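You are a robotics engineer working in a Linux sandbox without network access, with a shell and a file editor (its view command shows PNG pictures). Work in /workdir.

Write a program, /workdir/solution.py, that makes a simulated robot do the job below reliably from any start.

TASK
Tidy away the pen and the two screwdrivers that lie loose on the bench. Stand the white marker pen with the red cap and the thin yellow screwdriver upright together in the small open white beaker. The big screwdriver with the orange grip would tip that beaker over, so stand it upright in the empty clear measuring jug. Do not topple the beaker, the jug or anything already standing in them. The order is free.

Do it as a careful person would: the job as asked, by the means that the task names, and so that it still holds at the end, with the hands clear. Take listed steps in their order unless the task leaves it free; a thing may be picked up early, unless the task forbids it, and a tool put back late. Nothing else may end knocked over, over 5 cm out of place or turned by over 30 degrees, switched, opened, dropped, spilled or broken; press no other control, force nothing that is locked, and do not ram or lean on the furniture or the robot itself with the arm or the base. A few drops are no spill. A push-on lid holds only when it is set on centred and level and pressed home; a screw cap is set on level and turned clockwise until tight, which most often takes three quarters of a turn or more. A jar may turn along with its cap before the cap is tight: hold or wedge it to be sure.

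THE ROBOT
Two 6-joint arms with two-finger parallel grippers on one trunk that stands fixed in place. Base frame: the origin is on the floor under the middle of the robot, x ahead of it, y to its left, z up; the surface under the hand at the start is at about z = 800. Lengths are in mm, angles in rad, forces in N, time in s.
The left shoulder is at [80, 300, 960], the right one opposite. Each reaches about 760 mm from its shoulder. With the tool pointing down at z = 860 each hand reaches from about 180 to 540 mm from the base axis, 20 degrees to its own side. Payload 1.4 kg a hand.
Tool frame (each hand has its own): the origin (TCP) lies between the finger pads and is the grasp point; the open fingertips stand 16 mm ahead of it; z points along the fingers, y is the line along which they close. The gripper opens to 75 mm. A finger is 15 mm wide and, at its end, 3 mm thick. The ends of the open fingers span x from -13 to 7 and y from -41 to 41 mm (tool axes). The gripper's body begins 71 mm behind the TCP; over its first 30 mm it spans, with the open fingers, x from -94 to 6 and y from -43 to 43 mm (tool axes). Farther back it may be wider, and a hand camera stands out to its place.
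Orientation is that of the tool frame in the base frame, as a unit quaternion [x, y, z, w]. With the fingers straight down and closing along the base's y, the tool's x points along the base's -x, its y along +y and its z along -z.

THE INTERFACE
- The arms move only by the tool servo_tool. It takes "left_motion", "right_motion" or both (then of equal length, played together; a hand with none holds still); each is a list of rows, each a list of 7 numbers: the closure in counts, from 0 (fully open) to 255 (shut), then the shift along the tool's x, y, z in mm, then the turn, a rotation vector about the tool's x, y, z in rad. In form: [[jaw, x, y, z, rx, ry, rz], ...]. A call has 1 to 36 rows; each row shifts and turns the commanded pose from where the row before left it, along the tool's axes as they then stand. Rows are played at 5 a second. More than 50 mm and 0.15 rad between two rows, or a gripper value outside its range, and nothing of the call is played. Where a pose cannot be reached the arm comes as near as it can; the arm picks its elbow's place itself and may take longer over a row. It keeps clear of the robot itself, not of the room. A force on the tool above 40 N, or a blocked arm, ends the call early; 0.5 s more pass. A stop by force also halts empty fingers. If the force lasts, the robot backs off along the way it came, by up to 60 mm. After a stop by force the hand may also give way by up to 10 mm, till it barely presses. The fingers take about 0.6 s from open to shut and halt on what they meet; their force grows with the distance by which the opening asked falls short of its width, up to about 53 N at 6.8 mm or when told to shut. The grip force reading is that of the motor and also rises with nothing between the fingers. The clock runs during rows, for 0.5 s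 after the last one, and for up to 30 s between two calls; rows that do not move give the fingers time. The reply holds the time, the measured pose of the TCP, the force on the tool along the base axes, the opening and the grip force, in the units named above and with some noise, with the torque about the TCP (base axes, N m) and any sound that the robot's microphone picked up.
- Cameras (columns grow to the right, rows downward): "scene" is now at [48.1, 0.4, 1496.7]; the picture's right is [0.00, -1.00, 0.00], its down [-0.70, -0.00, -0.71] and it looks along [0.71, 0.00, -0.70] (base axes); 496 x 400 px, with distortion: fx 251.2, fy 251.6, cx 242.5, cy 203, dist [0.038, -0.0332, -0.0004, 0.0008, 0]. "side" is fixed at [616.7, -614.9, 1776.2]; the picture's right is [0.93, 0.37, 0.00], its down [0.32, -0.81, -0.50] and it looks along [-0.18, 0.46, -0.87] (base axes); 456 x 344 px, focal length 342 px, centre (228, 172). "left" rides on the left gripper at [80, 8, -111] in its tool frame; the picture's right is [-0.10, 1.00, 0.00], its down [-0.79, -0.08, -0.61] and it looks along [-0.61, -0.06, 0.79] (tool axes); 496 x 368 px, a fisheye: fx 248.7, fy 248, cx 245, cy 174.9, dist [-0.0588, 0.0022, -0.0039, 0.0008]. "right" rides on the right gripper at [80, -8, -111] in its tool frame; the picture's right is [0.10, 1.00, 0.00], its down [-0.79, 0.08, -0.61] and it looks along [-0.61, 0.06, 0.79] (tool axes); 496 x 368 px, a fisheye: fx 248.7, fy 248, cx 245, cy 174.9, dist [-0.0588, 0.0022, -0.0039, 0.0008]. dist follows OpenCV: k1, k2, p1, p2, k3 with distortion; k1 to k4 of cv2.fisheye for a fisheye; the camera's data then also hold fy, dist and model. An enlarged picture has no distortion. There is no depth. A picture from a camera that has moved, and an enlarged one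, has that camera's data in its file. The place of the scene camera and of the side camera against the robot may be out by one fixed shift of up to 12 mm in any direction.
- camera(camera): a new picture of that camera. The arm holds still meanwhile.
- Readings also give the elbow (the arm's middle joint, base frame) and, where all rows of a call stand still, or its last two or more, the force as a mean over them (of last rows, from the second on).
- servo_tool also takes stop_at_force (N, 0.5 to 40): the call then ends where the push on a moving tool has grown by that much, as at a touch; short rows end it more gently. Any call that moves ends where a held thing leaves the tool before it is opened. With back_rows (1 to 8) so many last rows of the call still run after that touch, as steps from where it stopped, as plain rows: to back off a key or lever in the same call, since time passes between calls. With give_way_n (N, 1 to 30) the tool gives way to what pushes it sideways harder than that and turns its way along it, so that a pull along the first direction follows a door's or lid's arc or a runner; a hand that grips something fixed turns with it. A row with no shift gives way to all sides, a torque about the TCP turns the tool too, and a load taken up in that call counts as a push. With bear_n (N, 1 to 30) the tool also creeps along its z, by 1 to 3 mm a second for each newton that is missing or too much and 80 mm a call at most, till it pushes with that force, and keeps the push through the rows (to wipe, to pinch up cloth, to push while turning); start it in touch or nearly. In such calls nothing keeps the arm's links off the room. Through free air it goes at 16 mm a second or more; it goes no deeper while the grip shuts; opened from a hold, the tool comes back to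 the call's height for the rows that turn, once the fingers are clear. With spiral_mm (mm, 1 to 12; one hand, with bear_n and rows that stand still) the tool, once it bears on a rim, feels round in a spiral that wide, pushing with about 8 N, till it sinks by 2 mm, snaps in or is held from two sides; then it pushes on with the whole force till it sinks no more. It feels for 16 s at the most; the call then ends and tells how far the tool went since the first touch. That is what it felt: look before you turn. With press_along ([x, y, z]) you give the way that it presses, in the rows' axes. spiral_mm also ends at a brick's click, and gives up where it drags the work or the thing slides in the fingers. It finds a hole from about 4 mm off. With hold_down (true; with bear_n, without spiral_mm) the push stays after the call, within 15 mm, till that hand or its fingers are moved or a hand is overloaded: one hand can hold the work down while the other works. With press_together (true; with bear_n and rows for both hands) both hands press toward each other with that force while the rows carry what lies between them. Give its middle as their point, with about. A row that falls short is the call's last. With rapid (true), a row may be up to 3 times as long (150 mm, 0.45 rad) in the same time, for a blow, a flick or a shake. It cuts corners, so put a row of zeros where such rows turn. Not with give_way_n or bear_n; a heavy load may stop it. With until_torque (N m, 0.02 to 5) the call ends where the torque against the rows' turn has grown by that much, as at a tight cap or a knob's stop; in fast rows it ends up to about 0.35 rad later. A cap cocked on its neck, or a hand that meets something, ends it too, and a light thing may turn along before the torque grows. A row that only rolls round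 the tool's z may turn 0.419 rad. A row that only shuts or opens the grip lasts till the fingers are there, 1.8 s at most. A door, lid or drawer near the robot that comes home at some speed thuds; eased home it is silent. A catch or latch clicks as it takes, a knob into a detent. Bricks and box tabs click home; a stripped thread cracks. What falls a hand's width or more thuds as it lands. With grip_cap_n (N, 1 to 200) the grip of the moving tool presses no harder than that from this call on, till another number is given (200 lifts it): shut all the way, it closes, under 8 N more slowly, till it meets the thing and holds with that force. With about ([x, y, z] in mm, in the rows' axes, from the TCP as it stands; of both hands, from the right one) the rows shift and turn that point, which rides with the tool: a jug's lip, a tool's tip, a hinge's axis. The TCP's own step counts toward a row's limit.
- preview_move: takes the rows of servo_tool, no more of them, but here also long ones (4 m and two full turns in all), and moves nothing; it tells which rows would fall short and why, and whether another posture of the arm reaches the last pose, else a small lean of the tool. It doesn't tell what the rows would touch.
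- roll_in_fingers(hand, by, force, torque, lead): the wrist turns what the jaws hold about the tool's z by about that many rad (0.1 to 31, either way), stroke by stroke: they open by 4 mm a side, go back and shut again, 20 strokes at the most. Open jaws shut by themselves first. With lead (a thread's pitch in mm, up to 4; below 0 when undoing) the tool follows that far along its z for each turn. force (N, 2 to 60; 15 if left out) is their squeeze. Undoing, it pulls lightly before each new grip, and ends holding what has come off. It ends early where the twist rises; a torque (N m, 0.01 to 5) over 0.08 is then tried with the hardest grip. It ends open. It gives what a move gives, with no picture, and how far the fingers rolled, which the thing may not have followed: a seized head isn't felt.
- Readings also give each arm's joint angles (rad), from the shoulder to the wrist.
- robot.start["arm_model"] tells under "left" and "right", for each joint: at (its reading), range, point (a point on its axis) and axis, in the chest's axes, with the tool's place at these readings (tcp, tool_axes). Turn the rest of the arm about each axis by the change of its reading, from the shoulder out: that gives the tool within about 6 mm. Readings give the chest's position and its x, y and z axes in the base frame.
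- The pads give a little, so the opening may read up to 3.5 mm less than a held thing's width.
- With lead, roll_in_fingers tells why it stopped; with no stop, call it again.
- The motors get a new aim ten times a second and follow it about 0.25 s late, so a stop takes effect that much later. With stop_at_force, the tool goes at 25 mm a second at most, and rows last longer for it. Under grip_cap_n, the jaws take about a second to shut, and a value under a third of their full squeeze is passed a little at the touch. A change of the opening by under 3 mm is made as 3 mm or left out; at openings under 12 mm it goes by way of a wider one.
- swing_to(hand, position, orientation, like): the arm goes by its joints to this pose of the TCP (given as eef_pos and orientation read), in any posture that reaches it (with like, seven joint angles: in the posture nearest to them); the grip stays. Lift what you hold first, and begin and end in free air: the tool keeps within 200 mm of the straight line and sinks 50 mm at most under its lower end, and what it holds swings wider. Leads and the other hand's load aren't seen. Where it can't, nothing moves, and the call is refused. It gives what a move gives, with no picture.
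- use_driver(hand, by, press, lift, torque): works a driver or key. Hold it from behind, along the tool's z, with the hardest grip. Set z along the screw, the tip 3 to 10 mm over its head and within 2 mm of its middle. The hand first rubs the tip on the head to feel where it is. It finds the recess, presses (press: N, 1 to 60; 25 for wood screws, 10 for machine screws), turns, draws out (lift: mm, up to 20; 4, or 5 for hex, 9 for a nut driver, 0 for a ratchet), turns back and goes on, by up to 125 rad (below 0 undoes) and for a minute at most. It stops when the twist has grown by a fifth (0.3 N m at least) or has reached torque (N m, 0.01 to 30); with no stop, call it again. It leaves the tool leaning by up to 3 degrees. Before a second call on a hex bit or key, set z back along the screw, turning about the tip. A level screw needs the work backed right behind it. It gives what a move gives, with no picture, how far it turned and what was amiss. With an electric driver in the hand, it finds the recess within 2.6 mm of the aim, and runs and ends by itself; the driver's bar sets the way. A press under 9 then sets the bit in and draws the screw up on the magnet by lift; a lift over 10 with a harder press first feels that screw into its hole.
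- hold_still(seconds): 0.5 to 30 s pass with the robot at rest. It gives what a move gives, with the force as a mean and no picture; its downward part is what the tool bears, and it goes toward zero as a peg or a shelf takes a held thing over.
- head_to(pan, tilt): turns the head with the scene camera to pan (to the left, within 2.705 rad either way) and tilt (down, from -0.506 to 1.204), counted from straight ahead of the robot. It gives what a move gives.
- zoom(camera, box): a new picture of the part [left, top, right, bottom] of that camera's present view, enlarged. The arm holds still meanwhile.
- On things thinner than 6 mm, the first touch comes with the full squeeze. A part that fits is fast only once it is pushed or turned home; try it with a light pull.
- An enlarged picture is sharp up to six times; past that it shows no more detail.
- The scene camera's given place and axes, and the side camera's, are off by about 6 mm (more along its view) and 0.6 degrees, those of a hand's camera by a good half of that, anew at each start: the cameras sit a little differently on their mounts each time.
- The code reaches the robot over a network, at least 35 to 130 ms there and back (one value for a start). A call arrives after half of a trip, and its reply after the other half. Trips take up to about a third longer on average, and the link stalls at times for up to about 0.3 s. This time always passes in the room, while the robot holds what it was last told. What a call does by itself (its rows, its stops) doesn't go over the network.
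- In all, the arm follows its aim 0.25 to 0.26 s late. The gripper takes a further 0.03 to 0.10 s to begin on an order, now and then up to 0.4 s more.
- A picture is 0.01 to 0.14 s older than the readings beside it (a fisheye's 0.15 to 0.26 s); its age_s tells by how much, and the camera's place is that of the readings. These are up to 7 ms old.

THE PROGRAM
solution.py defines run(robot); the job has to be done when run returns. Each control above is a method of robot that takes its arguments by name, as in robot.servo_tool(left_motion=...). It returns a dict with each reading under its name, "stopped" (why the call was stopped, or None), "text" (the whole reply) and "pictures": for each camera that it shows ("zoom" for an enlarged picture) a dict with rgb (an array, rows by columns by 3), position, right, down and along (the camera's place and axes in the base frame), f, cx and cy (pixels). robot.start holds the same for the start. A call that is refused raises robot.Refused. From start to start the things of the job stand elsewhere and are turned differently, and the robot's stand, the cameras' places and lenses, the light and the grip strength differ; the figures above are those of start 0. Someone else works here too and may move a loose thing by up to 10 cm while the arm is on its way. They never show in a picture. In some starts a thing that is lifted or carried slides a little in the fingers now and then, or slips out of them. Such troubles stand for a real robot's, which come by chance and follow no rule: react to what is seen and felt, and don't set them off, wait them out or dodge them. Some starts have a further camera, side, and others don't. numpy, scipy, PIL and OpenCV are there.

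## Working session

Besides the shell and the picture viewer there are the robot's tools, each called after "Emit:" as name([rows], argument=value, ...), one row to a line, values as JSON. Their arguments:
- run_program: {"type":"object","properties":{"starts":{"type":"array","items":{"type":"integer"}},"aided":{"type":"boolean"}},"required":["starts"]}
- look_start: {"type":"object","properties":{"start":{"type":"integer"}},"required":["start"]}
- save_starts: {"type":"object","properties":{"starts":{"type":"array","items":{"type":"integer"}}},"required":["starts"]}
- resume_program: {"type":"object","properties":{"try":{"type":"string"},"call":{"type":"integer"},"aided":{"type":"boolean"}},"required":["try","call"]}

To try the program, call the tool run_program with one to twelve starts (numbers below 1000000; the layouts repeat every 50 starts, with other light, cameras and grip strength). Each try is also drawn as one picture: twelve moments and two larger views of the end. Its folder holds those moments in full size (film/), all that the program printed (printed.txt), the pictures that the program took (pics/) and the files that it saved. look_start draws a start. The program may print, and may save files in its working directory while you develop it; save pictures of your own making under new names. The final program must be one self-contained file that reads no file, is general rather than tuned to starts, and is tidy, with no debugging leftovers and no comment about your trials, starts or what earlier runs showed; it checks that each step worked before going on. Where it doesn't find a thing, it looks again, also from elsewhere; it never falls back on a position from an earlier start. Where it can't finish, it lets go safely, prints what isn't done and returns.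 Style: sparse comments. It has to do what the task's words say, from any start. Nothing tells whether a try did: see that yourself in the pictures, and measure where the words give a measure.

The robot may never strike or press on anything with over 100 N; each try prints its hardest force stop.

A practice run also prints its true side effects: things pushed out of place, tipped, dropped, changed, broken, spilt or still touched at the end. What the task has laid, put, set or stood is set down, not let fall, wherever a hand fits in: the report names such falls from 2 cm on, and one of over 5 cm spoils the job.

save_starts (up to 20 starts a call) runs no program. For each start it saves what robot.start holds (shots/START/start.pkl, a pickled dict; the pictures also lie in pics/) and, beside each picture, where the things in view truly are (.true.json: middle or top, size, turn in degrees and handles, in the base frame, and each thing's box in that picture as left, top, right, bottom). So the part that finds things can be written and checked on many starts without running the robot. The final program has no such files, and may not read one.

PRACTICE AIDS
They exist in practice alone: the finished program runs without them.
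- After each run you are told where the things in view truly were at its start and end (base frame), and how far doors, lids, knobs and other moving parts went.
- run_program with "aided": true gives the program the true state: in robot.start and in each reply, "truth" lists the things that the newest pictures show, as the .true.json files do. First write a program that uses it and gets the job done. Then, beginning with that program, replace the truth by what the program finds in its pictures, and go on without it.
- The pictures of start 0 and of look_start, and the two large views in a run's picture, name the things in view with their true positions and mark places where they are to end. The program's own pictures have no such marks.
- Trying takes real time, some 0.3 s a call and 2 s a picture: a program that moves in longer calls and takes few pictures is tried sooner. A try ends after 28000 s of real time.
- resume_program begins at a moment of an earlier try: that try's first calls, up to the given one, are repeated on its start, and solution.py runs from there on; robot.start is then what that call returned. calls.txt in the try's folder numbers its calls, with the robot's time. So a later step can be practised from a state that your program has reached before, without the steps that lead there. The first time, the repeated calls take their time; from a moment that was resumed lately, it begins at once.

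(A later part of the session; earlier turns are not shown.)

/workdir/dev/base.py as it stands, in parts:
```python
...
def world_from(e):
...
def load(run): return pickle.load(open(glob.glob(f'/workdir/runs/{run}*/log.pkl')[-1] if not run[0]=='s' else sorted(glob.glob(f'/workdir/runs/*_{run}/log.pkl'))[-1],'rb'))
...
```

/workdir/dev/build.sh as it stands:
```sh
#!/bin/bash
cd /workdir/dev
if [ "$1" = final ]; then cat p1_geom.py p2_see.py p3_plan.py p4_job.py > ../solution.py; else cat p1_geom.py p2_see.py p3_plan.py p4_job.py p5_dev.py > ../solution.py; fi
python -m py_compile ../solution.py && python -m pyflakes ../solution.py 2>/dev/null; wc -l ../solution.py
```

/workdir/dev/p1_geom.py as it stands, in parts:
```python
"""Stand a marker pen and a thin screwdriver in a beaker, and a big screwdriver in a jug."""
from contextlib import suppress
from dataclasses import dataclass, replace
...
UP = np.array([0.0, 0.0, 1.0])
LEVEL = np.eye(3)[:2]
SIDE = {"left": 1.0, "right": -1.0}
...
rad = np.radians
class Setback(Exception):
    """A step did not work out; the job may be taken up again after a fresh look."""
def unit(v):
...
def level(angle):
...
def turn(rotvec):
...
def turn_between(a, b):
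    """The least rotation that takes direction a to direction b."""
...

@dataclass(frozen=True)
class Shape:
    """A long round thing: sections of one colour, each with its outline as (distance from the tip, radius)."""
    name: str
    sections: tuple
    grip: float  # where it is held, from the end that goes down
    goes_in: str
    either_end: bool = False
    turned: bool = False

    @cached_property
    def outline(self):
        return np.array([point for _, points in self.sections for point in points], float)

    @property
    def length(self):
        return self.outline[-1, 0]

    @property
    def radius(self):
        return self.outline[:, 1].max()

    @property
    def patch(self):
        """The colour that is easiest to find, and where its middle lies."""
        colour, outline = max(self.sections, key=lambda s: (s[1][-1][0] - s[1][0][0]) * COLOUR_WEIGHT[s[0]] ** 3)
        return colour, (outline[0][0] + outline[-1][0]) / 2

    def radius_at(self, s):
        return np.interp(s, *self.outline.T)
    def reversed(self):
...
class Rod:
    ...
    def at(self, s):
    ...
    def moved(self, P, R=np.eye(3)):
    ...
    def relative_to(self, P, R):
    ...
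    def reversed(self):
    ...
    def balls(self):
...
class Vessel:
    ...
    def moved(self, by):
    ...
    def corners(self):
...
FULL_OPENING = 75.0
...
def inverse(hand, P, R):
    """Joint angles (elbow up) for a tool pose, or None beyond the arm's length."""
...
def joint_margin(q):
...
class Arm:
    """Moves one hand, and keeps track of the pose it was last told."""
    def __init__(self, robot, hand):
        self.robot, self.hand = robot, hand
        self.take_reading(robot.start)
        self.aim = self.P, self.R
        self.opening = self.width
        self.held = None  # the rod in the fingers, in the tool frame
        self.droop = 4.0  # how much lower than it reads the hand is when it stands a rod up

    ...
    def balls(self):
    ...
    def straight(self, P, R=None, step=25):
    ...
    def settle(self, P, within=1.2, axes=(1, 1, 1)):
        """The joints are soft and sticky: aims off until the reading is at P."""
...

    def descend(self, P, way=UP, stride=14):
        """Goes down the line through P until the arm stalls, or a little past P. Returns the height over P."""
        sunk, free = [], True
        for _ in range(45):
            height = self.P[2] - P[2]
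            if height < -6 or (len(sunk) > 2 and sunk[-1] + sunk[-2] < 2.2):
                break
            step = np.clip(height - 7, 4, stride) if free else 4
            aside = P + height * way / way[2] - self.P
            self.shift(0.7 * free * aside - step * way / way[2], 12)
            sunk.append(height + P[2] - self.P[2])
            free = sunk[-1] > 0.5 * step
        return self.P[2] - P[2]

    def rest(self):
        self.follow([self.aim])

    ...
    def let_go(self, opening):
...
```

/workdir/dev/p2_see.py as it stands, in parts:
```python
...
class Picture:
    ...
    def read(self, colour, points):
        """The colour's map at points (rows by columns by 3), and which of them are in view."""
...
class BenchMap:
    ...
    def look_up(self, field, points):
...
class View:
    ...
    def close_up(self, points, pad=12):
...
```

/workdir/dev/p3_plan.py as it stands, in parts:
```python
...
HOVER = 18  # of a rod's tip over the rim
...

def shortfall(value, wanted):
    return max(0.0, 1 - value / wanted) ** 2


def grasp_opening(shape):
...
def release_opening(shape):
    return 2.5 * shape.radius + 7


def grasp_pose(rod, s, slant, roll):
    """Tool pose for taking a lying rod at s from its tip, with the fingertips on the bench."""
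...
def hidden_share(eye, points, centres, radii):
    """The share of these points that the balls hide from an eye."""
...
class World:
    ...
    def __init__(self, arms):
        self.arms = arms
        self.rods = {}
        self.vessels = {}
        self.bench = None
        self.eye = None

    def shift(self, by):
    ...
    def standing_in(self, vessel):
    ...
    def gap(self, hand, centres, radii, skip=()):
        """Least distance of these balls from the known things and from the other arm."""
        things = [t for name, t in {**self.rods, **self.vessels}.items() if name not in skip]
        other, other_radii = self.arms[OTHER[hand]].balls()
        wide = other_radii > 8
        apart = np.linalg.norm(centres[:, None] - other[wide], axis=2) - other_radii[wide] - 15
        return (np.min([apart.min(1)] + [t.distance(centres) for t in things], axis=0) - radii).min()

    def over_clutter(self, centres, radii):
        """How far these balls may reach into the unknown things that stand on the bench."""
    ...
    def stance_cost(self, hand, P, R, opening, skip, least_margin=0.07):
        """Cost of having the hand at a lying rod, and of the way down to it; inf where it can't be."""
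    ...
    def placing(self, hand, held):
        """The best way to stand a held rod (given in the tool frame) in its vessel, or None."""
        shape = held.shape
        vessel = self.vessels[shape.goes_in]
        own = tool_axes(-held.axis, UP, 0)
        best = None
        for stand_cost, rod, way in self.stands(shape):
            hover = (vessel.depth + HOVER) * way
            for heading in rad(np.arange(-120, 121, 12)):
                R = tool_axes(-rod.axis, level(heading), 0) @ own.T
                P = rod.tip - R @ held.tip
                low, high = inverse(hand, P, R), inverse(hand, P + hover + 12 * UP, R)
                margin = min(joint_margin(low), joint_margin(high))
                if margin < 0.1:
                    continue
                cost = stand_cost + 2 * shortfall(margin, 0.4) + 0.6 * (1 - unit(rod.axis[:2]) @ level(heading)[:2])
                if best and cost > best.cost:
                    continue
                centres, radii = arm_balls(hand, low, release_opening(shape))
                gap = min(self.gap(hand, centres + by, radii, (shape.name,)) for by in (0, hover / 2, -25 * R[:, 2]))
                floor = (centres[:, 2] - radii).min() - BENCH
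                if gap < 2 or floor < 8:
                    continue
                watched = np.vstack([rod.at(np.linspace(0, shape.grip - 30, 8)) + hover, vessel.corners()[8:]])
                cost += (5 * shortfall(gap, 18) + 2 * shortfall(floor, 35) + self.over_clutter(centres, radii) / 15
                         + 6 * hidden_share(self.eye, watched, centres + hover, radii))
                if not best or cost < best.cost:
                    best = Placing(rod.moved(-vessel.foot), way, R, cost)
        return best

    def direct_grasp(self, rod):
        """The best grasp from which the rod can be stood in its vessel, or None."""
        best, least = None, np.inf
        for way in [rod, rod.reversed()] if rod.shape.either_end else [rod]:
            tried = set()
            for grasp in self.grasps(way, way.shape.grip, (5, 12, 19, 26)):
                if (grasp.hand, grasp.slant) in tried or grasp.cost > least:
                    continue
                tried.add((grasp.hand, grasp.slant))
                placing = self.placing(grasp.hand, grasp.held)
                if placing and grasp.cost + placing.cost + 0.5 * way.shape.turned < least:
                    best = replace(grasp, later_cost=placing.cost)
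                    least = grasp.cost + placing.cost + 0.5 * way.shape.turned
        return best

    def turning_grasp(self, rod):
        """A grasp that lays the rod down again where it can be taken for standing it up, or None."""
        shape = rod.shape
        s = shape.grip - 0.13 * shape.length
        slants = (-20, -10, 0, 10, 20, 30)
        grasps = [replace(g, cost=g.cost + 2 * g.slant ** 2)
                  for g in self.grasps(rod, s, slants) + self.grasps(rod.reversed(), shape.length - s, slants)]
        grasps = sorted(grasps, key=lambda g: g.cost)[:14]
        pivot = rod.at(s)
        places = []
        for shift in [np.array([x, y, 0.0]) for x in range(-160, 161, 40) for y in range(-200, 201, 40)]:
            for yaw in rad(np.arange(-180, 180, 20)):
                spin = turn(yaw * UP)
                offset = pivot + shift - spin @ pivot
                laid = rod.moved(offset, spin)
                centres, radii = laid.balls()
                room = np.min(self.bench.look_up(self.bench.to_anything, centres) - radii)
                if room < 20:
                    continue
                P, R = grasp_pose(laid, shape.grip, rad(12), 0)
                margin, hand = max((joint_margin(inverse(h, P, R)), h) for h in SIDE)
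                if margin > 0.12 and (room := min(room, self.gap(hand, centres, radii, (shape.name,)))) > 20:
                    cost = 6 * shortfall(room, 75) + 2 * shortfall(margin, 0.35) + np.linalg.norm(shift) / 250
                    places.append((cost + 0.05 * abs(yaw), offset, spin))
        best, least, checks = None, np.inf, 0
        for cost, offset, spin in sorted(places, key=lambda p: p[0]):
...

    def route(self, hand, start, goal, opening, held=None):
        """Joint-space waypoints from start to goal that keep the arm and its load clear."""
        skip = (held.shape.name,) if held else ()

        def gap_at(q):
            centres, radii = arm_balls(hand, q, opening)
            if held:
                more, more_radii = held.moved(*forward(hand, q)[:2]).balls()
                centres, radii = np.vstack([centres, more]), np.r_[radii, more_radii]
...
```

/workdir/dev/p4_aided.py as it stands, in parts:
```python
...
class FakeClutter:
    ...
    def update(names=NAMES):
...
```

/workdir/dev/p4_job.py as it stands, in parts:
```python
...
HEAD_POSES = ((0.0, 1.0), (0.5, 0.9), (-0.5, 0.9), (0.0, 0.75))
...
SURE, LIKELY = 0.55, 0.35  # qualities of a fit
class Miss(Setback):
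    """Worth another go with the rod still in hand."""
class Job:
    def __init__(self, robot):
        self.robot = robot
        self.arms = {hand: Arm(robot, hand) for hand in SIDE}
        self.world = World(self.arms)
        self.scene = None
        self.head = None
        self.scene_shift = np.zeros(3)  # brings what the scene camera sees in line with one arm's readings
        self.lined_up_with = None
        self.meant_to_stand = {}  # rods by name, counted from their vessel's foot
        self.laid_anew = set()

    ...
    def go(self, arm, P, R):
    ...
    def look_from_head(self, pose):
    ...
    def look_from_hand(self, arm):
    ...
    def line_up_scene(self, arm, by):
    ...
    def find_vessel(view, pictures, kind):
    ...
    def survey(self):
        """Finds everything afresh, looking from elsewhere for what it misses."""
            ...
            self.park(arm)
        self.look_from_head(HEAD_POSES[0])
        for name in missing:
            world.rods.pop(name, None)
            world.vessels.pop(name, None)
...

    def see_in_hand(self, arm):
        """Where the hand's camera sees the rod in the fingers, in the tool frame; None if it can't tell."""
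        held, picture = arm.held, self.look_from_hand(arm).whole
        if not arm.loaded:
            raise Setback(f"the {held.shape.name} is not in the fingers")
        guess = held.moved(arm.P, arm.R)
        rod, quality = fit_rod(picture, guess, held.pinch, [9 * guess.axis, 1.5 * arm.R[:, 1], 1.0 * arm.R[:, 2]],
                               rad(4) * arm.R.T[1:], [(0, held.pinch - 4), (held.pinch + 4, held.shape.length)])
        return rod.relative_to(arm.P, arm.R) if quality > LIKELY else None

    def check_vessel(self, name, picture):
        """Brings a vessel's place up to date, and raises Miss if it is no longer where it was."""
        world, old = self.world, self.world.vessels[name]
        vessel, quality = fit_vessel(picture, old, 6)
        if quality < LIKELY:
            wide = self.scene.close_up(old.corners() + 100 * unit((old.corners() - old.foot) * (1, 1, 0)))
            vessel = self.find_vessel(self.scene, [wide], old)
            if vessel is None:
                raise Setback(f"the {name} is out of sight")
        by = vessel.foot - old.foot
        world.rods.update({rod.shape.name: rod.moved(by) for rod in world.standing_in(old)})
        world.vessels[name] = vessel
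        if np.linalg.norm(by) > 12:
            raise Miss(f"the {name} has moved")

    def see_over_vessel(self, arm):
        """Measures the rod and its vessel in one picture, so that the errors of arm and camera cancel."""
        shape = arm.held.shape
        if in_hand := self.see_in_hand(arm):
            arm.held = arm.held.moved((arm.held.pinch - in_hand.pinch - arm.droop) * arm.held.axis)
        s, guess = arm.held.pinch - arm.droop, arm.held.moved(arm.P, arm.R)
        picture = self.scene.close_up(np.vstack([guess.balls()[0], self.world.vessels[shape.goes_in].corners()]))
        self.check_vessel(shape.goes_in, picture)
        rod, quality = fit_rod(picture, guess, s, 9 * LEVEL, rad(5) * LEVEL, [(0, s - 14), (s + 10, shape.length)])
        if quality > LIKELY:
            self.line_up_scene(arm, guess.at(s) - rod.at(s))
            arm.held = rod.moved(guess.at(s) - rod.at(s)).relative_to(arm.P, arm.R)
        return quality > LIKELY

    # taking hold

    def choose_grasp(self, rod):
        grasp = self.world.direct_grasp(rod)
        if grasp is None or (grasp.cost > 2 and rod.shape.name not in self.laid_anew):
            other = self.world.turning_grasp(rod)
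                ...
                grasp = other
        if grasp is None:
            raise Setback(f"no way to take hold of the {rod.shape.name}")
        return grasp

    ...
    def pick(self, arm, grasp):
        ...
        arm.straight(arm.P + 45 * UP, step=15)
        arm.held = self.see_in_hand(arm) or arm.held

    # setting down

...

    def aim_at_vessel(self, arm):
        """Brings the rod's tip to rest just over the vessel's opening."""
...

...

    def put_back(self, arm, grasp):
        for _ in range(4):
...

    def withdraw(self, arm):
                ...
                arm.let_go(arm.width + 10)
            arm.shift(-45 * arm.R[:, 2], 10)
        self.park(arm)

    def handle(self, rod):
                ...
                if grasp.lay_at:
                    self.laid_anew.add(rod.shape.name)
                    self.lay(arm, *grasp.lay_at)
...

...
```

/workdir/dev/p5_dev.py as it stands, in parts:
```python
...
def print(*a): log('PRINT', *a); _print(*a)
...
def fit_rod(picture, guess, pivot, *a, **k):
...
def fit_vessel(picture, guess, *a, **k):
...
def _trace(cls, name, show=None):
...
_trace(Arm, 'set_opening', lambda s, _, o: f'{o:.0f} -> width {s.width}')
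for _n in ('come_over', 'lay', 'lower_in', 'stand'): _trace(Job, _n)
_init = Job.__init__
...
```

```bash
cd /workdir/dev && cat > ed.py <<'EOF'
def sub(f, a, b):
    s=open(f).read(); assert s.count(a)==1, (f,a,s.count(a)); open(f,'w').write(s.replace(a,b))
def cut(f, a, b, new):
    s=open(f).read(); i=s.index(a); j=s.index(b,i+1) if b else len(s); open(f,'w').write(s[:i]+new+s[j:])
EOF
python - <<'EOF'
from ed import *
sub('p1_geom.py','self.droop = 4.0','self.droop = 8.0')
cut('p1_geom.py','    def descend(self','    def rest(self','''    def descend(self, P, way=UP, beyond=7):
        """Goes down the line through P until the arm stalls, or a little beyond P. Returns the height over P."""
        sunk, free = [], True
        for _ in range(45):
            height = self.P[2] - P[2]
            if height < -beyond or (len(sunk) > 2 and sunk[-1] + sunk[-2] < 2.2):
                break
            step = np.clip(height - 7, 4, 14) if free else 4
            aside = P + height * way / way[2] - self.P
            self.shift(0.7 * free * aside - step * way / way[2], 12)
            sunk.append(height + P[2] - self.P[2])
            free = sunk[-1] > 0.5 * step
        return self.P[2] - P[2]

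    def rise(self, by):
        """Goes straight up, so far or as far as the arm reaches."""
        heights = [h for h in np.linspace(0, by, 6) if joint_margin(inverse(self.hand, self.P + h * UP, self.R)) > 0.02]
        self.shift((max(heights, default=0) + self.P[2] - self.aim[0][2]) * UP, 14)

''')
cut('p3_plan.py','@dataclass\nclass Placing','def shortfall','''@dataclass
class Placing:
    held: Rod  # in the tool frame
    rod: Rod  # as it stands when it is let go, counted from the vessel's foot
    way: np.ndarray  # the line along which it comes down, per mm of height
    R: np.ndarray
    cost: float

    def pose(self, foot, height):
        """Tool pose with the rod's tip so high over the floor of a vessel at 'foot'."""
        R = turn_between(self.R @ self.held.axis, self.rod.axis) @ self.R
        return foot + self.rod.tip + height * self.way - R @ self.held.tip, R


''')
sub('p3_plan.py','''    @property
    def held(self):
        return self.rod.relative_to(self.P, self.R)
''','''    @property
    def held(self):
        return self.rod.relative_to(self.P, self.R)

    @property
    def total(self):
        return self.cost + self.later_cost
''')
sub('p3_plan.py','return 2.5 * shape.radius + 7','return min(3.7 * shape.radius + 12, FULL_OPENING)')
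sub('p3_plan.py','best = Placing(rod.moved(-vessel.foot), way, R, cost)','best = Placing(held, rod.moved(-vessel.foot), way, R, cost)')
sub('p3_plan.py','''        self.bench = None
        self.eye = None
''','''        self.keep_off = []  # room for a rod that was just let go and may lean any way
        self.bench = None
        self.eye = None
''')
sub('p3_plan.py',"if name not in skip]\n","if name not in skip] + self.keep_off\n")
sub('p3_plan.py','for by in (0, hover / 2, -25 * R[:, 2]))','for by in (0, hover / 2, 25 * UP))')
cut('p3_plan.py','                watched = np.vstack','                if not best or cost < best.cost','''                hidden = max(hidden_share(self.eye, points, centres + hover, radii)
                             for points in (rod.at(np.linspace(0, shape.grip - 25, 8)) + hover, vessel.corners()))
                cost += (5 * shortfall(gap, 18) + 2 * shortfall(floor, 35) + self.over_clutter(centres, radii) / 15
                         + 3 * hidden + 10 * hidden ** 2)
''')
cut('p3_plan.py','    def direct_grasp(self','    def route(self','''    def direct_grasp(self, rod):
        """The best grasp from which the rod can be stood in its vessel, or None."""
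        best = None
        for way in [rod, rod.reversed()] if rod.shape.either_end else [rod]:
            tried = set()
            for grasp in self.grasps(way, way.shape.grip, (5, 12, 19, 26)):
                if (grasp.hand, grasp.slant) in tried or (best and grasp.cost > best.total):
                    continue
                tried.add((grasp.hand, grasp.slant))
                if placing := self.placing(grasp.hand, grasp.held):
                    grasp.later_cost = placing.cost + 0.5 * way.shape.turned
                    best = grasp if not best or grasp.total < best.total else best
        return best

    def places_to_lay(self, rod, pivot):
        """Free places on the bench from which the rod can be stood up, best first, as (cost, offset, spin)."""
        shape = rod.shape
        placings = {hand: [self.placing(hand, rod.relative_to(*grasp_pose(rod, shape.grip, rad(slant), 0)))
                           for slant in (5, 19)] for hand in SIDE}
        later = {hand: min((p.cost for p in found if p), default=np.inf) for hand, found in placings.items()}
        places = []
        for shift in [np.array([x, y, 0.0]) for x in range(-160, 161, 40) for y in range(-320, 321, 40)]:
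            for yaw in rad(np.arange(-180, 180, 20)):
                spin = turn(yaw * UP)
                offset = pivot + shift - spin @ pivot
                laid = rod.moved(offset, spin)
                centres, radii = laid.balls()
                bare = np.min(self.bench.look_up(self.bench.to_anything, centres) - radii)
                for hand in SIDE if bare > 20 else ():
                    margin = joint_margin(inverse(hand, *grasp_pose(laid, shape.grip, rad(12), 0)))
                    if margin > 0.12 and (room := min(bare, self.gap(hand, centres, radii, (shape.name,)))) > 20:
                        cost = 6 * shortfall(room, 75) + 2 * shortfall(margin, 0.35) + np.linalg.norm(shift) / 250
                        places.append((later[hand], cost + 0.05 * abs(yaw), offset, spin))
        return [place[1:] for place in sorted(places, key=lambda p: p[0] + p[1]) if place[0] < np.inf]

    def turning_grasp(self, rod):
        """A grasp that lays the rod down again where it can be taken for standing it up, or None."""
        shape = rod.shape
        s = shape.grip - 0.13 * shape.length
        slants = (-20, -10, 0, 10, 20, 30)
        grasps = [replace(g, cost=g.cost + 2 * g.slant ** 2)
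                  for g in self.grasps(rod, s, slants) + self.grasps(rod.reversed(), shape.length - s, slants)]
        grasps = [g for hand in SIDE for g in sorted((g for g in grasps if g.hand == hand), key=lambda g: g.cost)[:9]]
        best, checks = None, 0
        for cost, offset, spin in self.places_to_lay(rod, rod.at(s)) if grasps else ():
            options = [replace(g, lay_at=(offset + spin @ g.P, spin @ g.R)) for g in grasps]
            for g in options:
                g.later_cost = cost + self.stance_cost(g.hand, *g.lay_at, grasp_opening(shape), (shape.name,))
            grasp = min(options, key=lambda g: g.total)
            if grasp.total < (best.total if best else np.inf):
                checks += 1
                if after := self.direct_grasp(rod.moved(offset, spin)):
                    grasp.later_cost += after.total
                    best = grasp if not best or grasp.total < best.total else best
            if checks > (5 if best else 20):
                break
        return best

''')
cut('p4_job.py','    def see_in_hand(self','    # taking hold','''    def see_in_hand(self, arm):
        """Finds with the hand's camera how the rod has slid or skewed in the fingers."""
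        held, picture = arm.held, self.look_from_hand(arm).whole
        if not arm.loaded:
            raise Setback(f"the {held.shape.name} is not in the fingers")
        guess, across = held.moved(arm.P, arm.R), arm.R[:, 1]
        rod, quality = fit_rod(picture, guess, held.pinch, [9 * guess.axis, 2 * across],
                               rad(4) * np.cross(guess.axis, across),
                               [(0, held.pinch - 4), (held.pinch + 4, held.shape.length)])
        if quality > LIKELY:
            arm.held = rod.relative_to(arm.P, arm.R)

    def check_vessel(self, name, picture):
        """Brings a vessel's place up to date and raises Miss if it has moved. Tells whether it is in sight."""
        world, old = self.world, self.world.vessels[name]
        vessel, quality = fit_vessel(picture, old, 6)
        if quality < LIKELY:
            wide = self.scene.close_up(old.corners() + 100 * unit((old.corners() - old.foot) * (1, 1, 0)))
            vessel = self.find_vessel(self.scene, [wide], old)
            if vessel is None:
                return False
        by = vessel.foot - old.foot
        world.rods.update({rod.shape.name: rod.moved(by) for rod in world.standing_in(old)})
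        world.vessels[name] = vessel
        if np.linalg.norm(by) > 0.3 * vessel.rim_radius:
            raise Miss(f"the {name} has moved")
        return True

    def see_over_vessel(self, arm):
        """Measures the rod and its vessel in one picture, so that the errors of arm and camera cancel.

        Returns the rod in the tool frame as it reads, or None.
        """
        self.see_in_hand(arm)
        shape, s, P = arm.held.shape, arm.held.pinch, arm.P - arm.droop * UP
        guess = arm.held.moved(P, arm.R)
        picture = self.scene.close_up(np.vstack([guess.balls()[0], self.world.vessels[shape.goes_in].corners()]))
        if not self.check_vessel(shape.goes_in, picture):
            return None
        rod, quality = fit_rod(picture, guess, s, 10 * LEVEL, rad(4) * LEVEL, [(0, s - 14), (s + 10, shape.length)])
        if quality < LIKELY:
            return None
        self.line_up_scene(arm, guess.at(s) - rod.at(s))
        return rod.moved(guess.at(s) - rod.at(s)).relative_to(P, arm.R)

''')
cut('p4_job.py','        if grasp is None or (grasp.cost > 2','        if grasp is None:\n            raise','''        if grasp is None or (grasp.total > 3 and self.laid_anew[rod.shape.name] < 2):
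            other = self.world.turning_grasp(rod)
            if other and (grasp is None or other.total + 1 < grasp.total):
                grasp = other
''')
sub('p4_job.py','self.laid_anew = set()','self.laid_anew = Counter()')
sub('p4_job.py','self.laid_anew.add(rod.shape.name)','self.laid_anew[rod.shape.name] += 1')
sub('p1_geom.py','from contextlib','from collections import Counter\nfrom contextlib')
sub('p4_job.py','''        arm.held = self.see_in_hand(arm) or arm.held

    # setting''','''        self.see_in_hand(arm)

    # setting''')
sub('p4_job.py','        arm.held = self.see_in_hand(arm) or arm.held\n','        self.see_in_hand(arm)\n')
cut('p4_job.py','    def aim_at_vessel(self','    def put_back(self','''    def foot_as_read(self, arm):
        return self.world.vessels[arm.held.shape.goes_in].foot + arm.droop * UP

    def aim_at_vessel(self, arm):
        """Brings the rod's tip to rest just over the vessel's opening."""
        shape, vessel = arm.held.shape, self.world.vessels[arm.held.shape.goes_in]
        hover = vessel.depth + HOVER
        placing, seen = None, None
        for back in (35, 0):
            placing = self.world.placing(arm.hand, seen or arm.held) or placing
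            if placing is None:
                raise Setback(f"no way to stand the {shape.name} up from this grasp")
            P, R = placing.pose(self.foot_as_read(arm), hover + 10)
            stand_off = P - back * unit(R[:, 2] * (1, 1, 0))
            self.go(arm, stand_off if joint_margin(inverse(arm.hand, stand_off, R)) > 0.05 else P, R)
            if back:
                seen = self.see_over_vessel(arm)
        for _ in range(5):
            P, R = placing.pose(self.foot_as_read(arm), hover)
            if min(joint_margin(inverse(arm.hand, P - h * placing.way, R)) for h in (0, hover)) < 0.03:
                break
            arm.straight(arm.aim[0] + P - arm.P, R @ arm.R.T @ arm.aim[1], 15)
            arm.settle(P, 1.5)
            placing.held = self.see_over_vessel(arm)
            if placing.held is None:
                break
            rod = placing.held.moved(arm.P - self.foot_as_read(arm), arm.R)
            miss = rod.tip - placing.rod.tip - (rod.tip - placing.rod.tip)[2] * placing.way
            if np.linalg.norm(miss) < 0.13 * vessel.rim_radius and rod.axis @ placing.rod.axis > np.cos(rad(3.5)):
                return placing
        raise Miss(f"the {shape.name} doesn't come to rest over the {vessel.name}")

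    def lower_in(self, arm, placing):
        """Lowers the rod till its tip is felt to stand on the vessel's floor, watching the vessel on the way."""
        shape, vessel, above = arm.held.shape, self.world.vessels[arm.held.shape.goes_in], arm.P
        P = self.foot_as_read(arm) + placing.rod.tip - arm.R @ placing.held.tip
        try:
            for stop in (0.5 * vessel.depth, -16):
                height = arm.descend(P, placing.way, stop)
                self.check_vessel(vessel.name, self.scene.close_up(vessel.corners(), 20))
                if height > stop:
                    break
            for surprise in (height, height - vessel.depth):
                if abs(surprise) < 22:
                    arm.droop = float(np.clip(arm.droop + surprise, -4, 24))
            if height > 22:
                raise Miss(f"the {shape.name} met something on its way into the {vessel.name}")
            arm.shift(4 * placing.way)
        except Setback:
            if arm.loaded:
                arm.straight(above + 15 * placing.way, step=12)
            raise

    def stand(self, arm):
        world, shape = self.world, arm.held.shape
        for goes_left in (2, 1, 0):
            try:
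                placing = self.aim_at_vessel(arm)
                self.meant_to_stand[shape.name] = placing.rod
                self.lower_in(arm, placing)
                break
            except Miss:
                if not goes_left:
                    raise
        vessel = world.vessels[shape.goes_in]
        world.rods[shape.name] = placing.rod.moved(vessel.foot)
        world.keep_off = [replace(vessel, height=shape.length + 3, rim_radius=vessel.rim_radius + 26, handle=None)]
        arm.let_go(release_opening(shape))

''')
sub('p4_job.py',"arm.shift(-45 * arm.R[:, 2], 10)","arm.rise(85)")
sub('p4_job.py','''        self.look_from_head(HEAD_POSES[0])
        for name in missing:''','''        self.look_from_head(HEAD_POSES[0])
        world.keep_off = []
        for name in missing:''')
cut('p1_geom.py','    def descend(self','            step = np.clip','''    def descend(self, P, way=UP, stop=-7):
        """Goes down the line through P until the arm stalls or is under 'stop'. Heights are counted from P."""
        sunk, free = [], True
        for _ in range(45):
            height = self.P[2] - P[2]
            if height < stop or (len(sunk) > 2 and sunk[-1] + sunk[-2] < 2.2):
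                break
''')
sub('p5_dev.py',"for _n in ('come_over'","_trace(Job, 'withdraw', lambda s, _, arm: f'{arm.hand} parked {arm.parked}')\nfor _n in ('come_over'")
EOF
cat > t5.py <<'EOF'
exec(open('/workdir/dev/base.py').read())
for a in sys.argv[1:]:
  run,idx=a.split(':'); L=load(run); M=[e for e in L if e['tag']=='map']
  for e in [M[int(i)] for i in idx.split(',')]:
    w=world_from(e); print('--',run,[ (n,np.round(r.axis,2).tolist(), (r.tip-w.vessels[r.shape.goes_in].foot).round(0).tolist()) for n,r in w.rods.items() if r.axis[2]>.5])
    for n,r in w.rods.items():
        if r.axis[2]>.5: continue
        t0=time.time(); g=w.direct_grasp(r); t1=time.time()
        if g:
            p=w.placing(g.hand,g.held); print(n,g.hand,round(g.cost,2),round(g.later_cost,2),'t',round(t1-t0,1),p.rod.tip,p.rod.axis*65,p.way*65,'z',p.R[:,2]*10)
        if not g or g.total>3:
            o=w.turning_grasp(r); print(n,'turning',o and (o.hand,round(o.cost,2),round(o.later_cost,2),o.lay_at[0]),'t',round(time.time()-t1,1))
EOF
python t5.py 010_start5:0,2 010_start2:0,1 010_start21:1 010_start13:1; ./build.sh
```

```text
-- 010_start5 []
marker pen left 0.45 0.99 t 2.2 [ 2.  -3.5  3. ] [-6.7 11.5 63.6] [-2.   3.5 65. ] z [-4.2 -8.4 -3.4]
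thin screwdriver right 0.03 2.95 t 1.0 [-3.5  2.   3. ] [14.  -8.1 63. ] [ 3.5 -2.  65. ] z [ 7.1  4.4 -5.5]
big screwdriver turning ('right', np.float64(0.0), np.float64(0.96), array([ 430.1, -404.8,  816. ])) t 3.5
-- 010_start5 [('marker pen', [-0.09, -0.2, 0.98], [-2.0, 2.0, 3.0])]
thin screwdriver right 0.03 7.91 t 0.9 [12.1  7.   3. ] [ 0.6 -7.  64.6] [-8.1 -0.1 65. ] z [ 7.2  5.7 -3.9]
thin screwdriver turning ('left', np.float64(0.0), np.float64(3.78), array([412.9,  94.6, 816. ])) t 6.4
big screwdriver turning ('right', np.float64(0.0), np.float64(0.95), array([ 434.2, -419.4,  816. ])) t 3.4
-- 010_start2 []
marker pen left 0.58 1.89 t 0.2 [-2.   3.5  3. ] [  6.7 -11.5  63.6] [ 2.  -3.5 65. ] z [ 2.8 -9.2 -2.8]
thin screwdriver turning ('left', np.float64(0.06), np.float64(1.01), array([442.4, 228.7, 816.8])) t 4.7
big screwdriver right 1.2 0.6 t 0.4 [-3.5  2.   5. ] [15.4 -8.9 62.5] [ 1.6 -0.9 65. ] z [ 7.5  2.8 -6. ]
-- 010_start2 [('marker pen', [0.02, -0.18, 0.98], [6.0, -1.0, 3.0])]
thin screwdriver turning ('left', np.float64(0.06), np.float64(1.36), array([439.2, 232.6, 816.8])) t 6.2
big screwdriver right 1.27 0.6 t 0.4 [-3.5  2.   5. ] [15.4 -8.9 62.5] [ 1.6 -0.9 65. ] z [ 7.5  2.8 -6. ]
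-- 010_start21 [('marker pen', [0.24, -0.14, 0.96], [-4.0, -1.0, 3.0])]
thin screwdriver turning ('left', np.float64(0.0), np.float64(2.43), array([427.7, 294.6, 816. ])) t 7.0
big screwdriver turning ('right', np.float64(0.0), np.float64(0.57), array([ 445.3, -420.6,  816. ])) t 5.9
-- 010_start13 [('marker pen', [0.11, -0.23, 0.97], [-2.0, 4.0, 3.0])]
thin screwdriver left 0.0 3.76 t 0.9 [12.1  7.   3. ] [-1.1 -0.6 65. ] [-6.6  2.5 65. ] z [ 1.  -9.4 -3.3]
thin screwdriver turning ('left', np.float64(0.0), np.float64(4.09), array([514.9, 368.2, 816. ])) t 6.1
big screwdriver right 0.25 0.4 t 0.5 [-3.5  2.   5. ] [15.4 -8.9 62.5] [ 1.6 -0.9 65. ] z [ 7.6  4.6 -4.6]
1460 ../solution.py
```

Emit:
run_program(starts=[5,2,21,0,3], aided=true)

```text
start 5: the program ran to its end; ended at 315 s after 258 calls; force stops 0; side effects: none; picture: runs/012_start5/film.png
truly, at the start (base frame, mm): marker pen middle [378.0, 272.0, 809.0], turned -55.0 degrees; concentrate beaker middle [384.0, -74.0, 834.0], turned 120.0 degrees; precision driver middle [364.0, 101.0, 805.0], turned -8.0 degrees; cross screwdriver middle [402.0, -397.0, 815.0], turned -31.0 degrees; measuring jug middle [425.0, -198.0, 872.0], turned 178.0 degrees; probe lead middle [572.0, -245.0, 815.0]; meter probe middle [572.0, -388.0, 805.0], turned -90.0 degrees; multimeter dial middle [627.0, -250.0, 839.0], turned to 0.0 degrees (shut 0.0, open 120.0); meter probe middle [602.0, -388.0, 805.0], turned -90.0 degrees; multimeter middle [639.0, -250.0, 820.0], turned -90.0 degrees; probe lead middle [643.0, -349.0, 809.0]; servo motor middle [595.0, 335.0, 813.0], turned -55.0 degrees; lithium cell middle [630.0, -480.0, 812.0], turned -90.0 degrees; test motor disc middle [730.0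, -385.0, 846.0], turned to -0.0 degrees (shut 0.0, open 360.0); vice screw middle [620.0, 401.0, 822.0], turned to 0.0 degrees (shut 0.0, open 1800.0); six volt test motor middle [730.0, -385.0, 820.0], turned -90.0 degrees
truly, at the end (base frame, mm): marker pen middle [384.0, -62.0, 870.0], turned 123.0 degrees; concentrate beaker middle [389.0, -75.0, 834.0], turned 116.0 degrees; precision driver middle [396.0, -86.0, 864.0], turned 155.0 degrees; cross screwdriver middle [438.0, -208.0, 891.0], turned 46.0 degrees; measuring jug middle [426.0, -199.0, 872.0], turned 180.0 degrees; screen cloth middle [427.0, 803.0, 801.0], its own corners [[311.0, 912.0, 801.0], [317.0, 694.0, 802.0], [537.0, 699.0, 801.0], [531.0, 917.0, 801.0]], 100% lying open
truly, parts that move: multimeter dial turns from 0 (shut) to 120 (open) degrees: 0 at the start, 0 to 0 on the way, 0 at the end; test motor disc turns from 0 (shut) to 360 (open) degrees: -0 at the start, -0 to -0 on the way, -0 at the end; vice screw turns from 0 (shut) to 1800 (open) degrees: 0 at the start, 0 to 0 on the way, 0 at the end; vice jaw slides from 0 (shut) to 30 (open) mm: 0 at the start, 0 to 0 on the way, 0 at the end; left robot wheel turns from 0 (shut) to 360 (open) degrees: -0 at the start, -0 to -0 on the way, -0 at the end; robot power switch slides from 0 (shut) to 8 (open) mm: -0 at the start, -0 to -0 on the way, -0 at the end
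Done: the pen and the thin screwdriver stand in the beaker, the big screwdriver in the jug.

start 2: the program ran to its end; ended at 352 s after 298 calls; force stops 0; side effects: none; picture: runs/012_start2/film.png
truly, at the start (base frame, mm): marker pen middle [463.0, 362.0, 809.0], turned -149.0 degrees; concentrate beaker middle [456.0, 68.0, 834.0], turned 145.0 degrees; precision driver middle [423.0, 170.0, 805.0], turned -47.0 degrees; cross screwdriver middle [423.0, -365.0, 815.0], turned 25.0 degrees; measuring jug middle [458.0, -124.0, 872.0], turned -13.0 degrees; meter probe middle [622.0, -338.0, 805.0], turned -90.0 degrees; probe lead middle [622.0, -195.0, 815.0]; meter probe middle [652.0, -338.0, 805.0], turned -90.0 degrees; servo motor middle [645.0, 385.0, 813.0], turned -55.0 degrees; multimeter dial middle [677.0, -200.0, 839.0], turned to 0.0 degrees (shut 0.0, open 120.0); probe lead middle [693.0, -299.0, 809.0]; multimeter middle [689.0, -200.0, 820.0], turned -90.0 degrees; vice screw middle [670.0, 451.0, 822.0], turned to 0.0 degrees (shut 0.0, open 1800.0); lithium cell middle [680.0, -430.0, 812.0], turned -90.0 degrees; lithium cell middle [680.0, -464.0, 812.0], turned -90.0 degrees; cell tray middle [680.0, -465.0, 805.0], turned -90.0 degrees
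truly, at the end (base frame, mm): marker pen middle [473.0, 57.0, 871.0], turned 137.0 degrees; concentrate beaker middle [461.0, 63.0, 834.0], turned 146.0 degrees; precision driver middle [458.0, 76.0, 863.0], turned -106.0 degrees; cross screwdriver middle [468.0, -123.0, 903.0], turned -161.0 degrees; measuring jug middle [458.0, -124.0, 872.0], turned -13.0 degrees; screen cloth middle [477.0, 853.0, 801.0], its own corners [[361.0, 962.0, 801.0], [367.0, 744.0, 802.0], [587.0, 749.0, 801.0], [581.0, 967.0, 801.0]], 100% lying open
truly, parts that move: multimeter dial turns from 0 (shut) to 120 (open) degrees: 0 at the start, 0 to 0 on the way, 0 at the end; vice screw turns from 0 (shut) to 1800 (open) degrees: 0 at the start, 0 to 0 on the way, 0 at the end; test motor disc turns from 0 (shut) to 360 (open) degrees: -0 at the start, -0 to -0 on the way, -0 at the end; vice jaw slides from 0 (shut) to 30 (open) mm: 0 at the start, 0 to 0 on the way, 0 at the end; left robot wheel turns from 0 (shut) to 360 (open) degrees: -0 at the start, -0 to -0 on the way, -0 at the end; robot power switch slides from 0 (shut) to 8 (open) mm: -0 at the start, -0 to -0 on the way, -0 at the end
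Done: the pen and the thin screwdriver stand in the beaker, the big screwdriver in the jug.

start 21: the program ran to its end; ended at 353 s after 287 calls; force stops 0; side effects: none; picture: runs/012_start21/film.png
truly, at the start (base frame, mm): marker pen middle [402.0, 169.0, 809.0], turned -172.0 degrees; concentrate beaker middle [494.0, 57.0, 834.0], turned -126.0 degrees; precision driver middle [414.0, 274.0, 805.0], turned -39.0 degrees; cross screwdriver middle [498.0, -435.0, 815.0], turned -29.0 degrees; measuring jug middle [495.0, -126.0, 872.0], turned -4.0 degrees; meter probe middle [622.0, -338.0, 805.0], turned -90.0 degrees; probe lead middle [622.0, -195.0, 815.0]; meter probe middle [652.0, -338.0, 805.0], turned -90.0 degrees; servo motor middle [645.0, 385.0, 813.0], turned -55.0 degrees; multimeter dial middle [677.0, -200.0, 839.0], turned to 0.0 degrees (shut 0.0, open 120.0); probe lead middle [693.0, -299.0, 809.0]; vice screw middle [670.0, 451.0, 822.0], turned to 0.0 degrees (shut 0.0, open 1800.0); multimeter middle [689.0, -200.0, 820.0], turned -90.0 degrees; lithium cell middle [680.0, -430.0, 812.0], turned -90.0 degrees; lithium cell middle [680.0, -464.0, 812.0], turned -90.0 degrees; relay middle [715.0, 385.0, 809.0], turned -80.0 degrees
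truly, at the end (base frame, mm): marker pen middle [504.0, 41.0, 872.0], turned 96.0 degrees; concentrate beaker middle [499.0, 54.0, 834.0], turned -126.0 degrees; precision driver middle [509.0, 61.0, 863.0], turned -159.0 degrees; cross screwdriver middle [482.0, -148.0, 901.0], turned 98.0 degrees; measuring jug middle [495.0, -126.0, 872.0], turned -3.0 degrees; screen cloth middle [477.0, 853.0, 801.0], its own corners [[361.0, 962.0, 801.0], [367.0, 744.0, 802.0], [587.0, 749.0, 801.0], [581.0, 967.0, 801.0]], 100% lying open
truly, parts that move: multimeter dial turns from 0 (shut) to 120 (open) degrees: 0 at the start, 0 to 0 on the way, 0 at the end; vice screw turns from 0 (shut) to 1800 (open) degrees: 0 at the start, 0 to 0 on the way, 0 at the end; test motor disc turns from 0 (shut) to 360 (open) degrees: -0 at the start, -0 to -0 on the way, -0 at the end; left robot wheel turns from 0 (shut) to 360 (open) degrees: -0 at the start, -0 to -0 on the way, -0 at the end; vice jaw slides from 0 (shut) to 30 (open) mm: 0 at the start, 0 to 0 on the way, 0 at the end; robot power switch slides from 0 (shut) to 8 (open) mm: -0 at the start, -0 to -0 on the way, -0 at the end
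Done: the pen and the thin screwdriver stand in the beaker, the big screwdriver in the jug.

start 0: the program ran to its end; ended at 333 s after 269 calls; force stops 0; side effects: none; picture: runs/012_start0/film.png
truly, at the start (base frame, mm): marker pen middle [589.0, 260.0, 809.0], turned -103.0 degrees; concentrate beaker middle [645.0, 91.0, 834.0], turned -92.0 degrees; precision driver middle [536.0, 125.0, 805.0], turned -159.0 degrees; cross screwdriver middle [509.0, -405.0, 815.0], turned 81.0 degrees; measuring jug middle [528.0, -94.0, 872.0], turned 78.0 degrees; meter probe middle [672.0, -338.0, 805.0], turned -90.0 degrees; probe lead middle [672.0, -195.0, 815.0]; meter probe middle [702.0, -338.0, 805.0], turned -90.0 degrees; servo motor middle [695.0, 385.0, 813.0], turned -55.0 degrees; multimeter dial middle [727.0, -200.0, 839.0], turned to 0.0 degrees (shut 0.0, open 120.0); probe lead middle [743.0, -299.0, 809.0]; vice screw middle [720.0, 451.0, 822.0], turned to 0.0 degrees (shut 0.0, open 1800.0); lithium cell middle [730.0, -430.0, 812.0], turned -90.0 degrees; multimeter middle [739.0, -200.0, 820.0], turned -90.0 degrees; lithium cell middle [730.0, -464.0, 812.0], turned -90.0 degrees; cell tray middle [730.0, -465.0, 805.0], turned -90.0 degrees
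truly, at the end (base frame, mm): marker pen middle [659.0, 86.0, 870.0], turned -38.0 degrees; concentrate beaker middle [649.0, 90.0, 834.0], turned -92.0 degrees; precision driver middle [640.0, 99.0, 864.0], turned -80.0 degrees; cross screwdriver middle [550.0, -106.0, 904.0], turned -161.0 degrees; measuring jug middle [528.0, -94.0, 872.0], turned 78.0 degrees
truly, parts that move: multimeter dial turns from 0 (shut) to 120 (open) degrees: 0 at the start, 0 to 0 on the way, 0 at the end; vice screw turns from 0 (shut) to 1800 (open) degrees: 0 at the start, 0 to 0 on the way, 0 at the end; left robot wheel turns from 0 (shut) to 360 (open) degrees: -0 at the start, -0 to -0 on the way, -0 at the end; robot power switch slides from 0 (shut) to 8 (open) mm: -0 at the start, -0 to -0 on the way, -0 at the end; vice jaw slides from 0 (shut) to 30 (open) mm: 0 at the start, 0 to 0 on the way, 0 at the end
Setback: the marker pen is not where it was.
Done: the pen and the thin screwdriver stand in the beaker, the big screwdriver in the jug.

start 3: the program ran to its end; ended at 407 s after 368 calls; force stops 0; side effects: none; picture: runs/012_start3/film.png
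truly, at the start (base frame, mm): marker pen middle [561.0, 363.0, 809.0], turned -72.0 degrees; concentrate beaker middle [577.0, 124.0, 834.0], turned 73.0 degrees; precision driver middle [453.0, 423.0, 805.0], turned -165.0 degrees; cross screwdriver middle [463.0, -315.0, 815.0], turned 115.0 degrees; measuring jug middle [514.0, -81.0, 872.0], turned -83.0 degrees; meter probe middle [672.0, -288.0, 805.0], turned -90.0 degrees; meter probe middle [702.0, -288.0, 805.0], turned -90.0 degrees; probe lead middle [672.0, -145.0, 815.0]; lithium cell middle [730.0, -380.0, 812.0], turned -90.0 degrees; probe lead middle [743.0, -249.0, 809.0]; lithium cell middle [730.0, -414.0, 812.0], turned -90.0 degrees; cell tray middle [730.0, -415.0, 805.0], turned -90.0 degrees; multimeter dial middle [727.0, -150.0, 839.0], turned to 0.0 degrees (shut 0.0, open 120.0); lithium cell middle [730.0, -448.0, 812.0], turned -90.0 degrees; multimeter middle [739.0, -150.0, 820.0], turned -90.0 degrees; board brush middle [720.0, -515.0, 817.0], turned -10.0 degrees
truly, at the end (base frame, mm): marker pen middle [574.0, 113.0, 870.0], turned -147.0 degrees; concentrate beaker middle [582.0, 123.0, 834.0], turned 73.0 degrees; precision driver middle [578.0, 136.0, 863.0], turned -100.0 degrees; cross screwdriver middle [524.0, -91.0, 902.0], turned 123.0 degrees; measuring jug middle [514.0, -80.0, 872.0], turned -83.0 degrees
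truly, parts that move: multimeter dial turns from 0 (shut) to 120 (open) degrees: 0 at the start, 0 to 0 on the way, 0 at the end; vice screw turns from 0 (shut) to 1800 (open) degrees: 0 at the start, 0 to 0 on the way, 0 at the end; left robot wheel turns from 0 (shut) to 360 (open) degrees: -0 at the start, -0 to -0 on the way, -0 at the end; vice jaw slides from 0 (shut) to 30 (open) mm: 0 at the start, 0 to 0 on the way, 0 at the end; robot power switch slides from 0 (shut) to 8 (open) mm: -0 at the start, -0 to -0 on the way, -0 at the end; test motor disc turns from 0 (shut) to 360 (open) degrees: -0 at the start, -0 to -0 on the way, -0 at the end
Setback: the thin screwdriver is not between the fingers.
Done: the pen and the thin screwdriver stand in the beaker, the big screwdriver in the jug.
```

```bash
cd /workdir/dev; grep -E "aim_at|descend|SETB|choose" ../runs/012_start5/out.txt | tail -5 | cut -c1-220; grep -hE "aim_at.*pinch 1[67]" ../runs/012*/out.txt | cut -c1-200; grep -h "descend" ../runs/012*/out.txt | awk '{printf "%s ", $0 ~ /height/ ? gensub(/.*height ([-0-9.]+).*/,"\\1",1) : ""}'; echo; tail -22 ../runs/012_start5/out.txt | grep -E "big|jug" | cut -c1-200; python dr.py 012_start5 012_start2 012_start21 012_start0 012_start3
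```

```text
[ 240.9 #197] choose_grasp big screwdriver right turned=False slant 26 cost 0.04 later 0.48 lay None (1.2s)
[ 260.4 #210] descend height -0.7 off [ 0.4  0.  -0.7] lag [ -0.9   3.3 -12.6] (0.0s)
[ 288.2 #231] aim_at_vessel pinch 174.1 droop -4.0 cost 0.30 spot [-2.   3.5  5. ] axis [0.14, -0.24, 0.96] way [0.01, -0.02, 1.0] z [0.78, -0.04, -0.62] shift [ 10.6 -11.1   0. ] (1.7s)
[ 296.1 #238] descend height 62.1 off [ 1.  -2.1 62.1] lag [2.8 3.1 7.2] (0.0s)
[ 303.0 #246] descend height 9.5 off [5.6 1.5 9.5] lag [ -3.1   0.6 -11.2] (0.0s)
[ 305.0 #241] aim_at_vessel pinch 171.3 droop 8.0 cost 0.88 spot [-4.  0.  5.] axis [0.27, 0.0, 0.96] way [0.03, 0.0, 1.0] z [0.51, 0.69, -0.51] shift [-24.    1.7   0. ] (2.4s)
[ 324.9 #271] aim_at_vessel pinch 175.7 droop 8.0 cost 0.58 spot [-4.  0.  5.] axis [0.27, 0.0, 0.96] way [0.03, 0.0, 1.0] z [0.23, 0.94, -0.25] shift [-4.4  7.4  0. ] (1.4s)
[ 324.6 #259] aim_at_vessel pinch 178.2 droop 8.0 cost 0.40 spot [-2.   3.5  5. ] axis [0.14, -0.24, 0.96] way [0.01, -0.02, 1.0] z [0.78, -0.01, -0.63] shift [-20.6  -6.1   0. ] (1.8s)
[ 380.0 #342] aim_at_vessel pinch 172.6 droop 8.0 cost 1.49 spot [-2.   3.5  5. ] axis [0.14, -0.24, 0.96] way [0.01, -0.02, 1.0] z [0.49, 0.87, -0.02] shift [-24.    9.7   0. ] (2.4s)
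[ 288.2 #231] aim_at_vessel pinch 174.1 droop -4.0 cost 0.30 spot [-2.   3.5  5. ] axis [0.14, -0.24, 0.96] way [0.01, -0.02, 1.0] z [0.78, -0.04, -0.62] shift [ 10.6 -11.1   0. ] (1.7s)
5.5 30.5 -5.2 0.3 0.3 -1.4 26.9 1.3 1.6 65.6 2.4 1.0 31.5 2.8 0.6 -0.4 0.8 30.5 -0.1 0.0 1.8 -0.4 66.7 9.6 -1.1 19.6 -3.1 -0.7 -0.5 -2.2 25.1 0.4 0.9 0.7 -4.2 60.5 0.3 5.6 19.1 2.4 -0.3 1.2 2.7 3.6 24.3 -0.9 0.5 66.0 9.1 -3.9 22.9 -2.9 3.3 31.1 -12.1 0.3 -0.1 -0.7 62.1 9.5 
[ 288.2 #230]     see_in_hand big screwdriver q 0.62 d [ 0.  -0.1  0.2] dtip [0.1 0.5 0.3] ang 0.2 c [ 452.3 -230.2 1055.9] err [-0.7 -5.2  3.9] #79
[ 288.2 #231]     check_vessel jug q 0.68 d [-2.1  0.7  0. ] at [ 439.7 -203.9  800. ] err [ 0.7 -5.4] #80
[ 288.2 #231]     see_over_vessel big screwdriver q 0.59 d [-0.9  0.3  0. ] dtip [ 8.5  4.4 -0.6] ang 3.4 c [ 455.3 -228.1 1059.6] err [ 2.3 -3.1  7.6] #81
[ 296.1 #239]     check_vessel jug q 0.64 d [ 2.3 -0.7  0. ] at [ 442.9 -204.9  800. ] err [ 3.9 -6.5] #82
[ 303.0 #247]     check_vessel jug q 0.64 d [ 3.3 -0.2  0. ] at [ 446.2 -205.2  800. ] err [ 6.2 -6.2] #83
[ 313.4 #255]     find_vessel jug q 0.62 d [ 6.7 -1.4  0. ] at [ 444.2 -205.9  800. ] err [ 4.2 -6.9] #85
[ 313.4 #258]     fit_standing big screwdriver q 0.49 d [11.9 25.1  0. ] dtip [11.9 25.1  0. ] ang 22.7 c [ 430.6 -214.1  896.7] err [-7.4 -6.1  5.7] #90
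[ 313.4 #258]     fit_standing big screwdriver q 0.66 d [27.7 37.8  0. ] dtip [27.7 37.8  0. ] ang 31.5 c [ 441.9 -211.9  891.5] err [ 3.9 -3.9  0.5] #91
[ 313.4 #258] PRINT Done: the pen and the thin screwdriver stand in the beaker, the big screwdriver in the jug.

 012_start5 marke left z [-0.2, -0.8, -0.5]: 4 6 4 5 
 012_start5 thin  right z [0.7, 0.4, -0.6]: -2 -2 -2 
 012_start5 big s right z [0.7, -0.2, -0.6]: 5 4 
 012_start2 marke left z [0.1, -1.0, -0.3]: 3 
 012_start2 thin  left z [0.2, -0.9, -0.3]: 2 4 
 012_start2 big s right z [0.7, 0.4, -0.6]: 8 7 7 
 012_start21 marke left z [0.1, -1.0, -0.3]: 3 
 012_start21 thin  left z [0.2, -0.9, -0.3]: 2 4 
 012_start21 big s right z [0.7, 0.4, -0.6]: 8 7 7 
 012_start0 marke left z [0.6, -0.7, -0.4]: 2 0 
 012_start0 thin  left z [0.6, -0.7, -0.4]: 3 3 
 012_start0 big s right z [0.8, 0.1, -0.5]: 7 7 7 7 
 012_start3 marke left z [0.5, -0.8, -0.3]: 8 10 9 
 012_start3 thin  left z [0.4, -0.8, -0.4]: 7 10 
 012_start3 big s right z [0.6, 0.7, -0.3]: 15 15 16 15 
```

```bash
cd /workdir/dev; cp ../solution.py /tmp/sol_dev.py; cat > exp_head.py <<'EOF'

np.set_printoptions(precision=1, suppress=True)
def snap(robot, tag):
    r = robot.camera(camera='scene'); T={t['name']:t for t in r['truth']}
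    b,j=T['cross screwdriver'],T['measuring jug']
    c=np.array(b['centre']); ax=unit(np.array(b['handles'][0])-c); f=np.array([*j['centre'][:2],800])-14*level(rad(j['yaw']))
    print(tag,'jug',f[:2],'tip',c-102*ax-f,'axis',ax*100,'lean %.1f'%np.degrees(np.arccos(ax[2])),'z',c[2])
EOF
cat p1_geom.py exp_head.py - > ../solution.py <<'EOF'
def run(robot):
    a = Arm(robot, 'right'); a.opening = 0
    snap(robot,'down'); print(a.P)
    a.shift(4*UP); snap(robot,'eased'); print(a.P)
    a.let_go(73); snap(robot,'open'); print(a.P)
    a.rest(); snap(robot,'wait')
    for k in range(4):
        a.shift(20*UP,14); snap(robot,'rise'); print(a.P)
EOF
```

```text
(no output)
```

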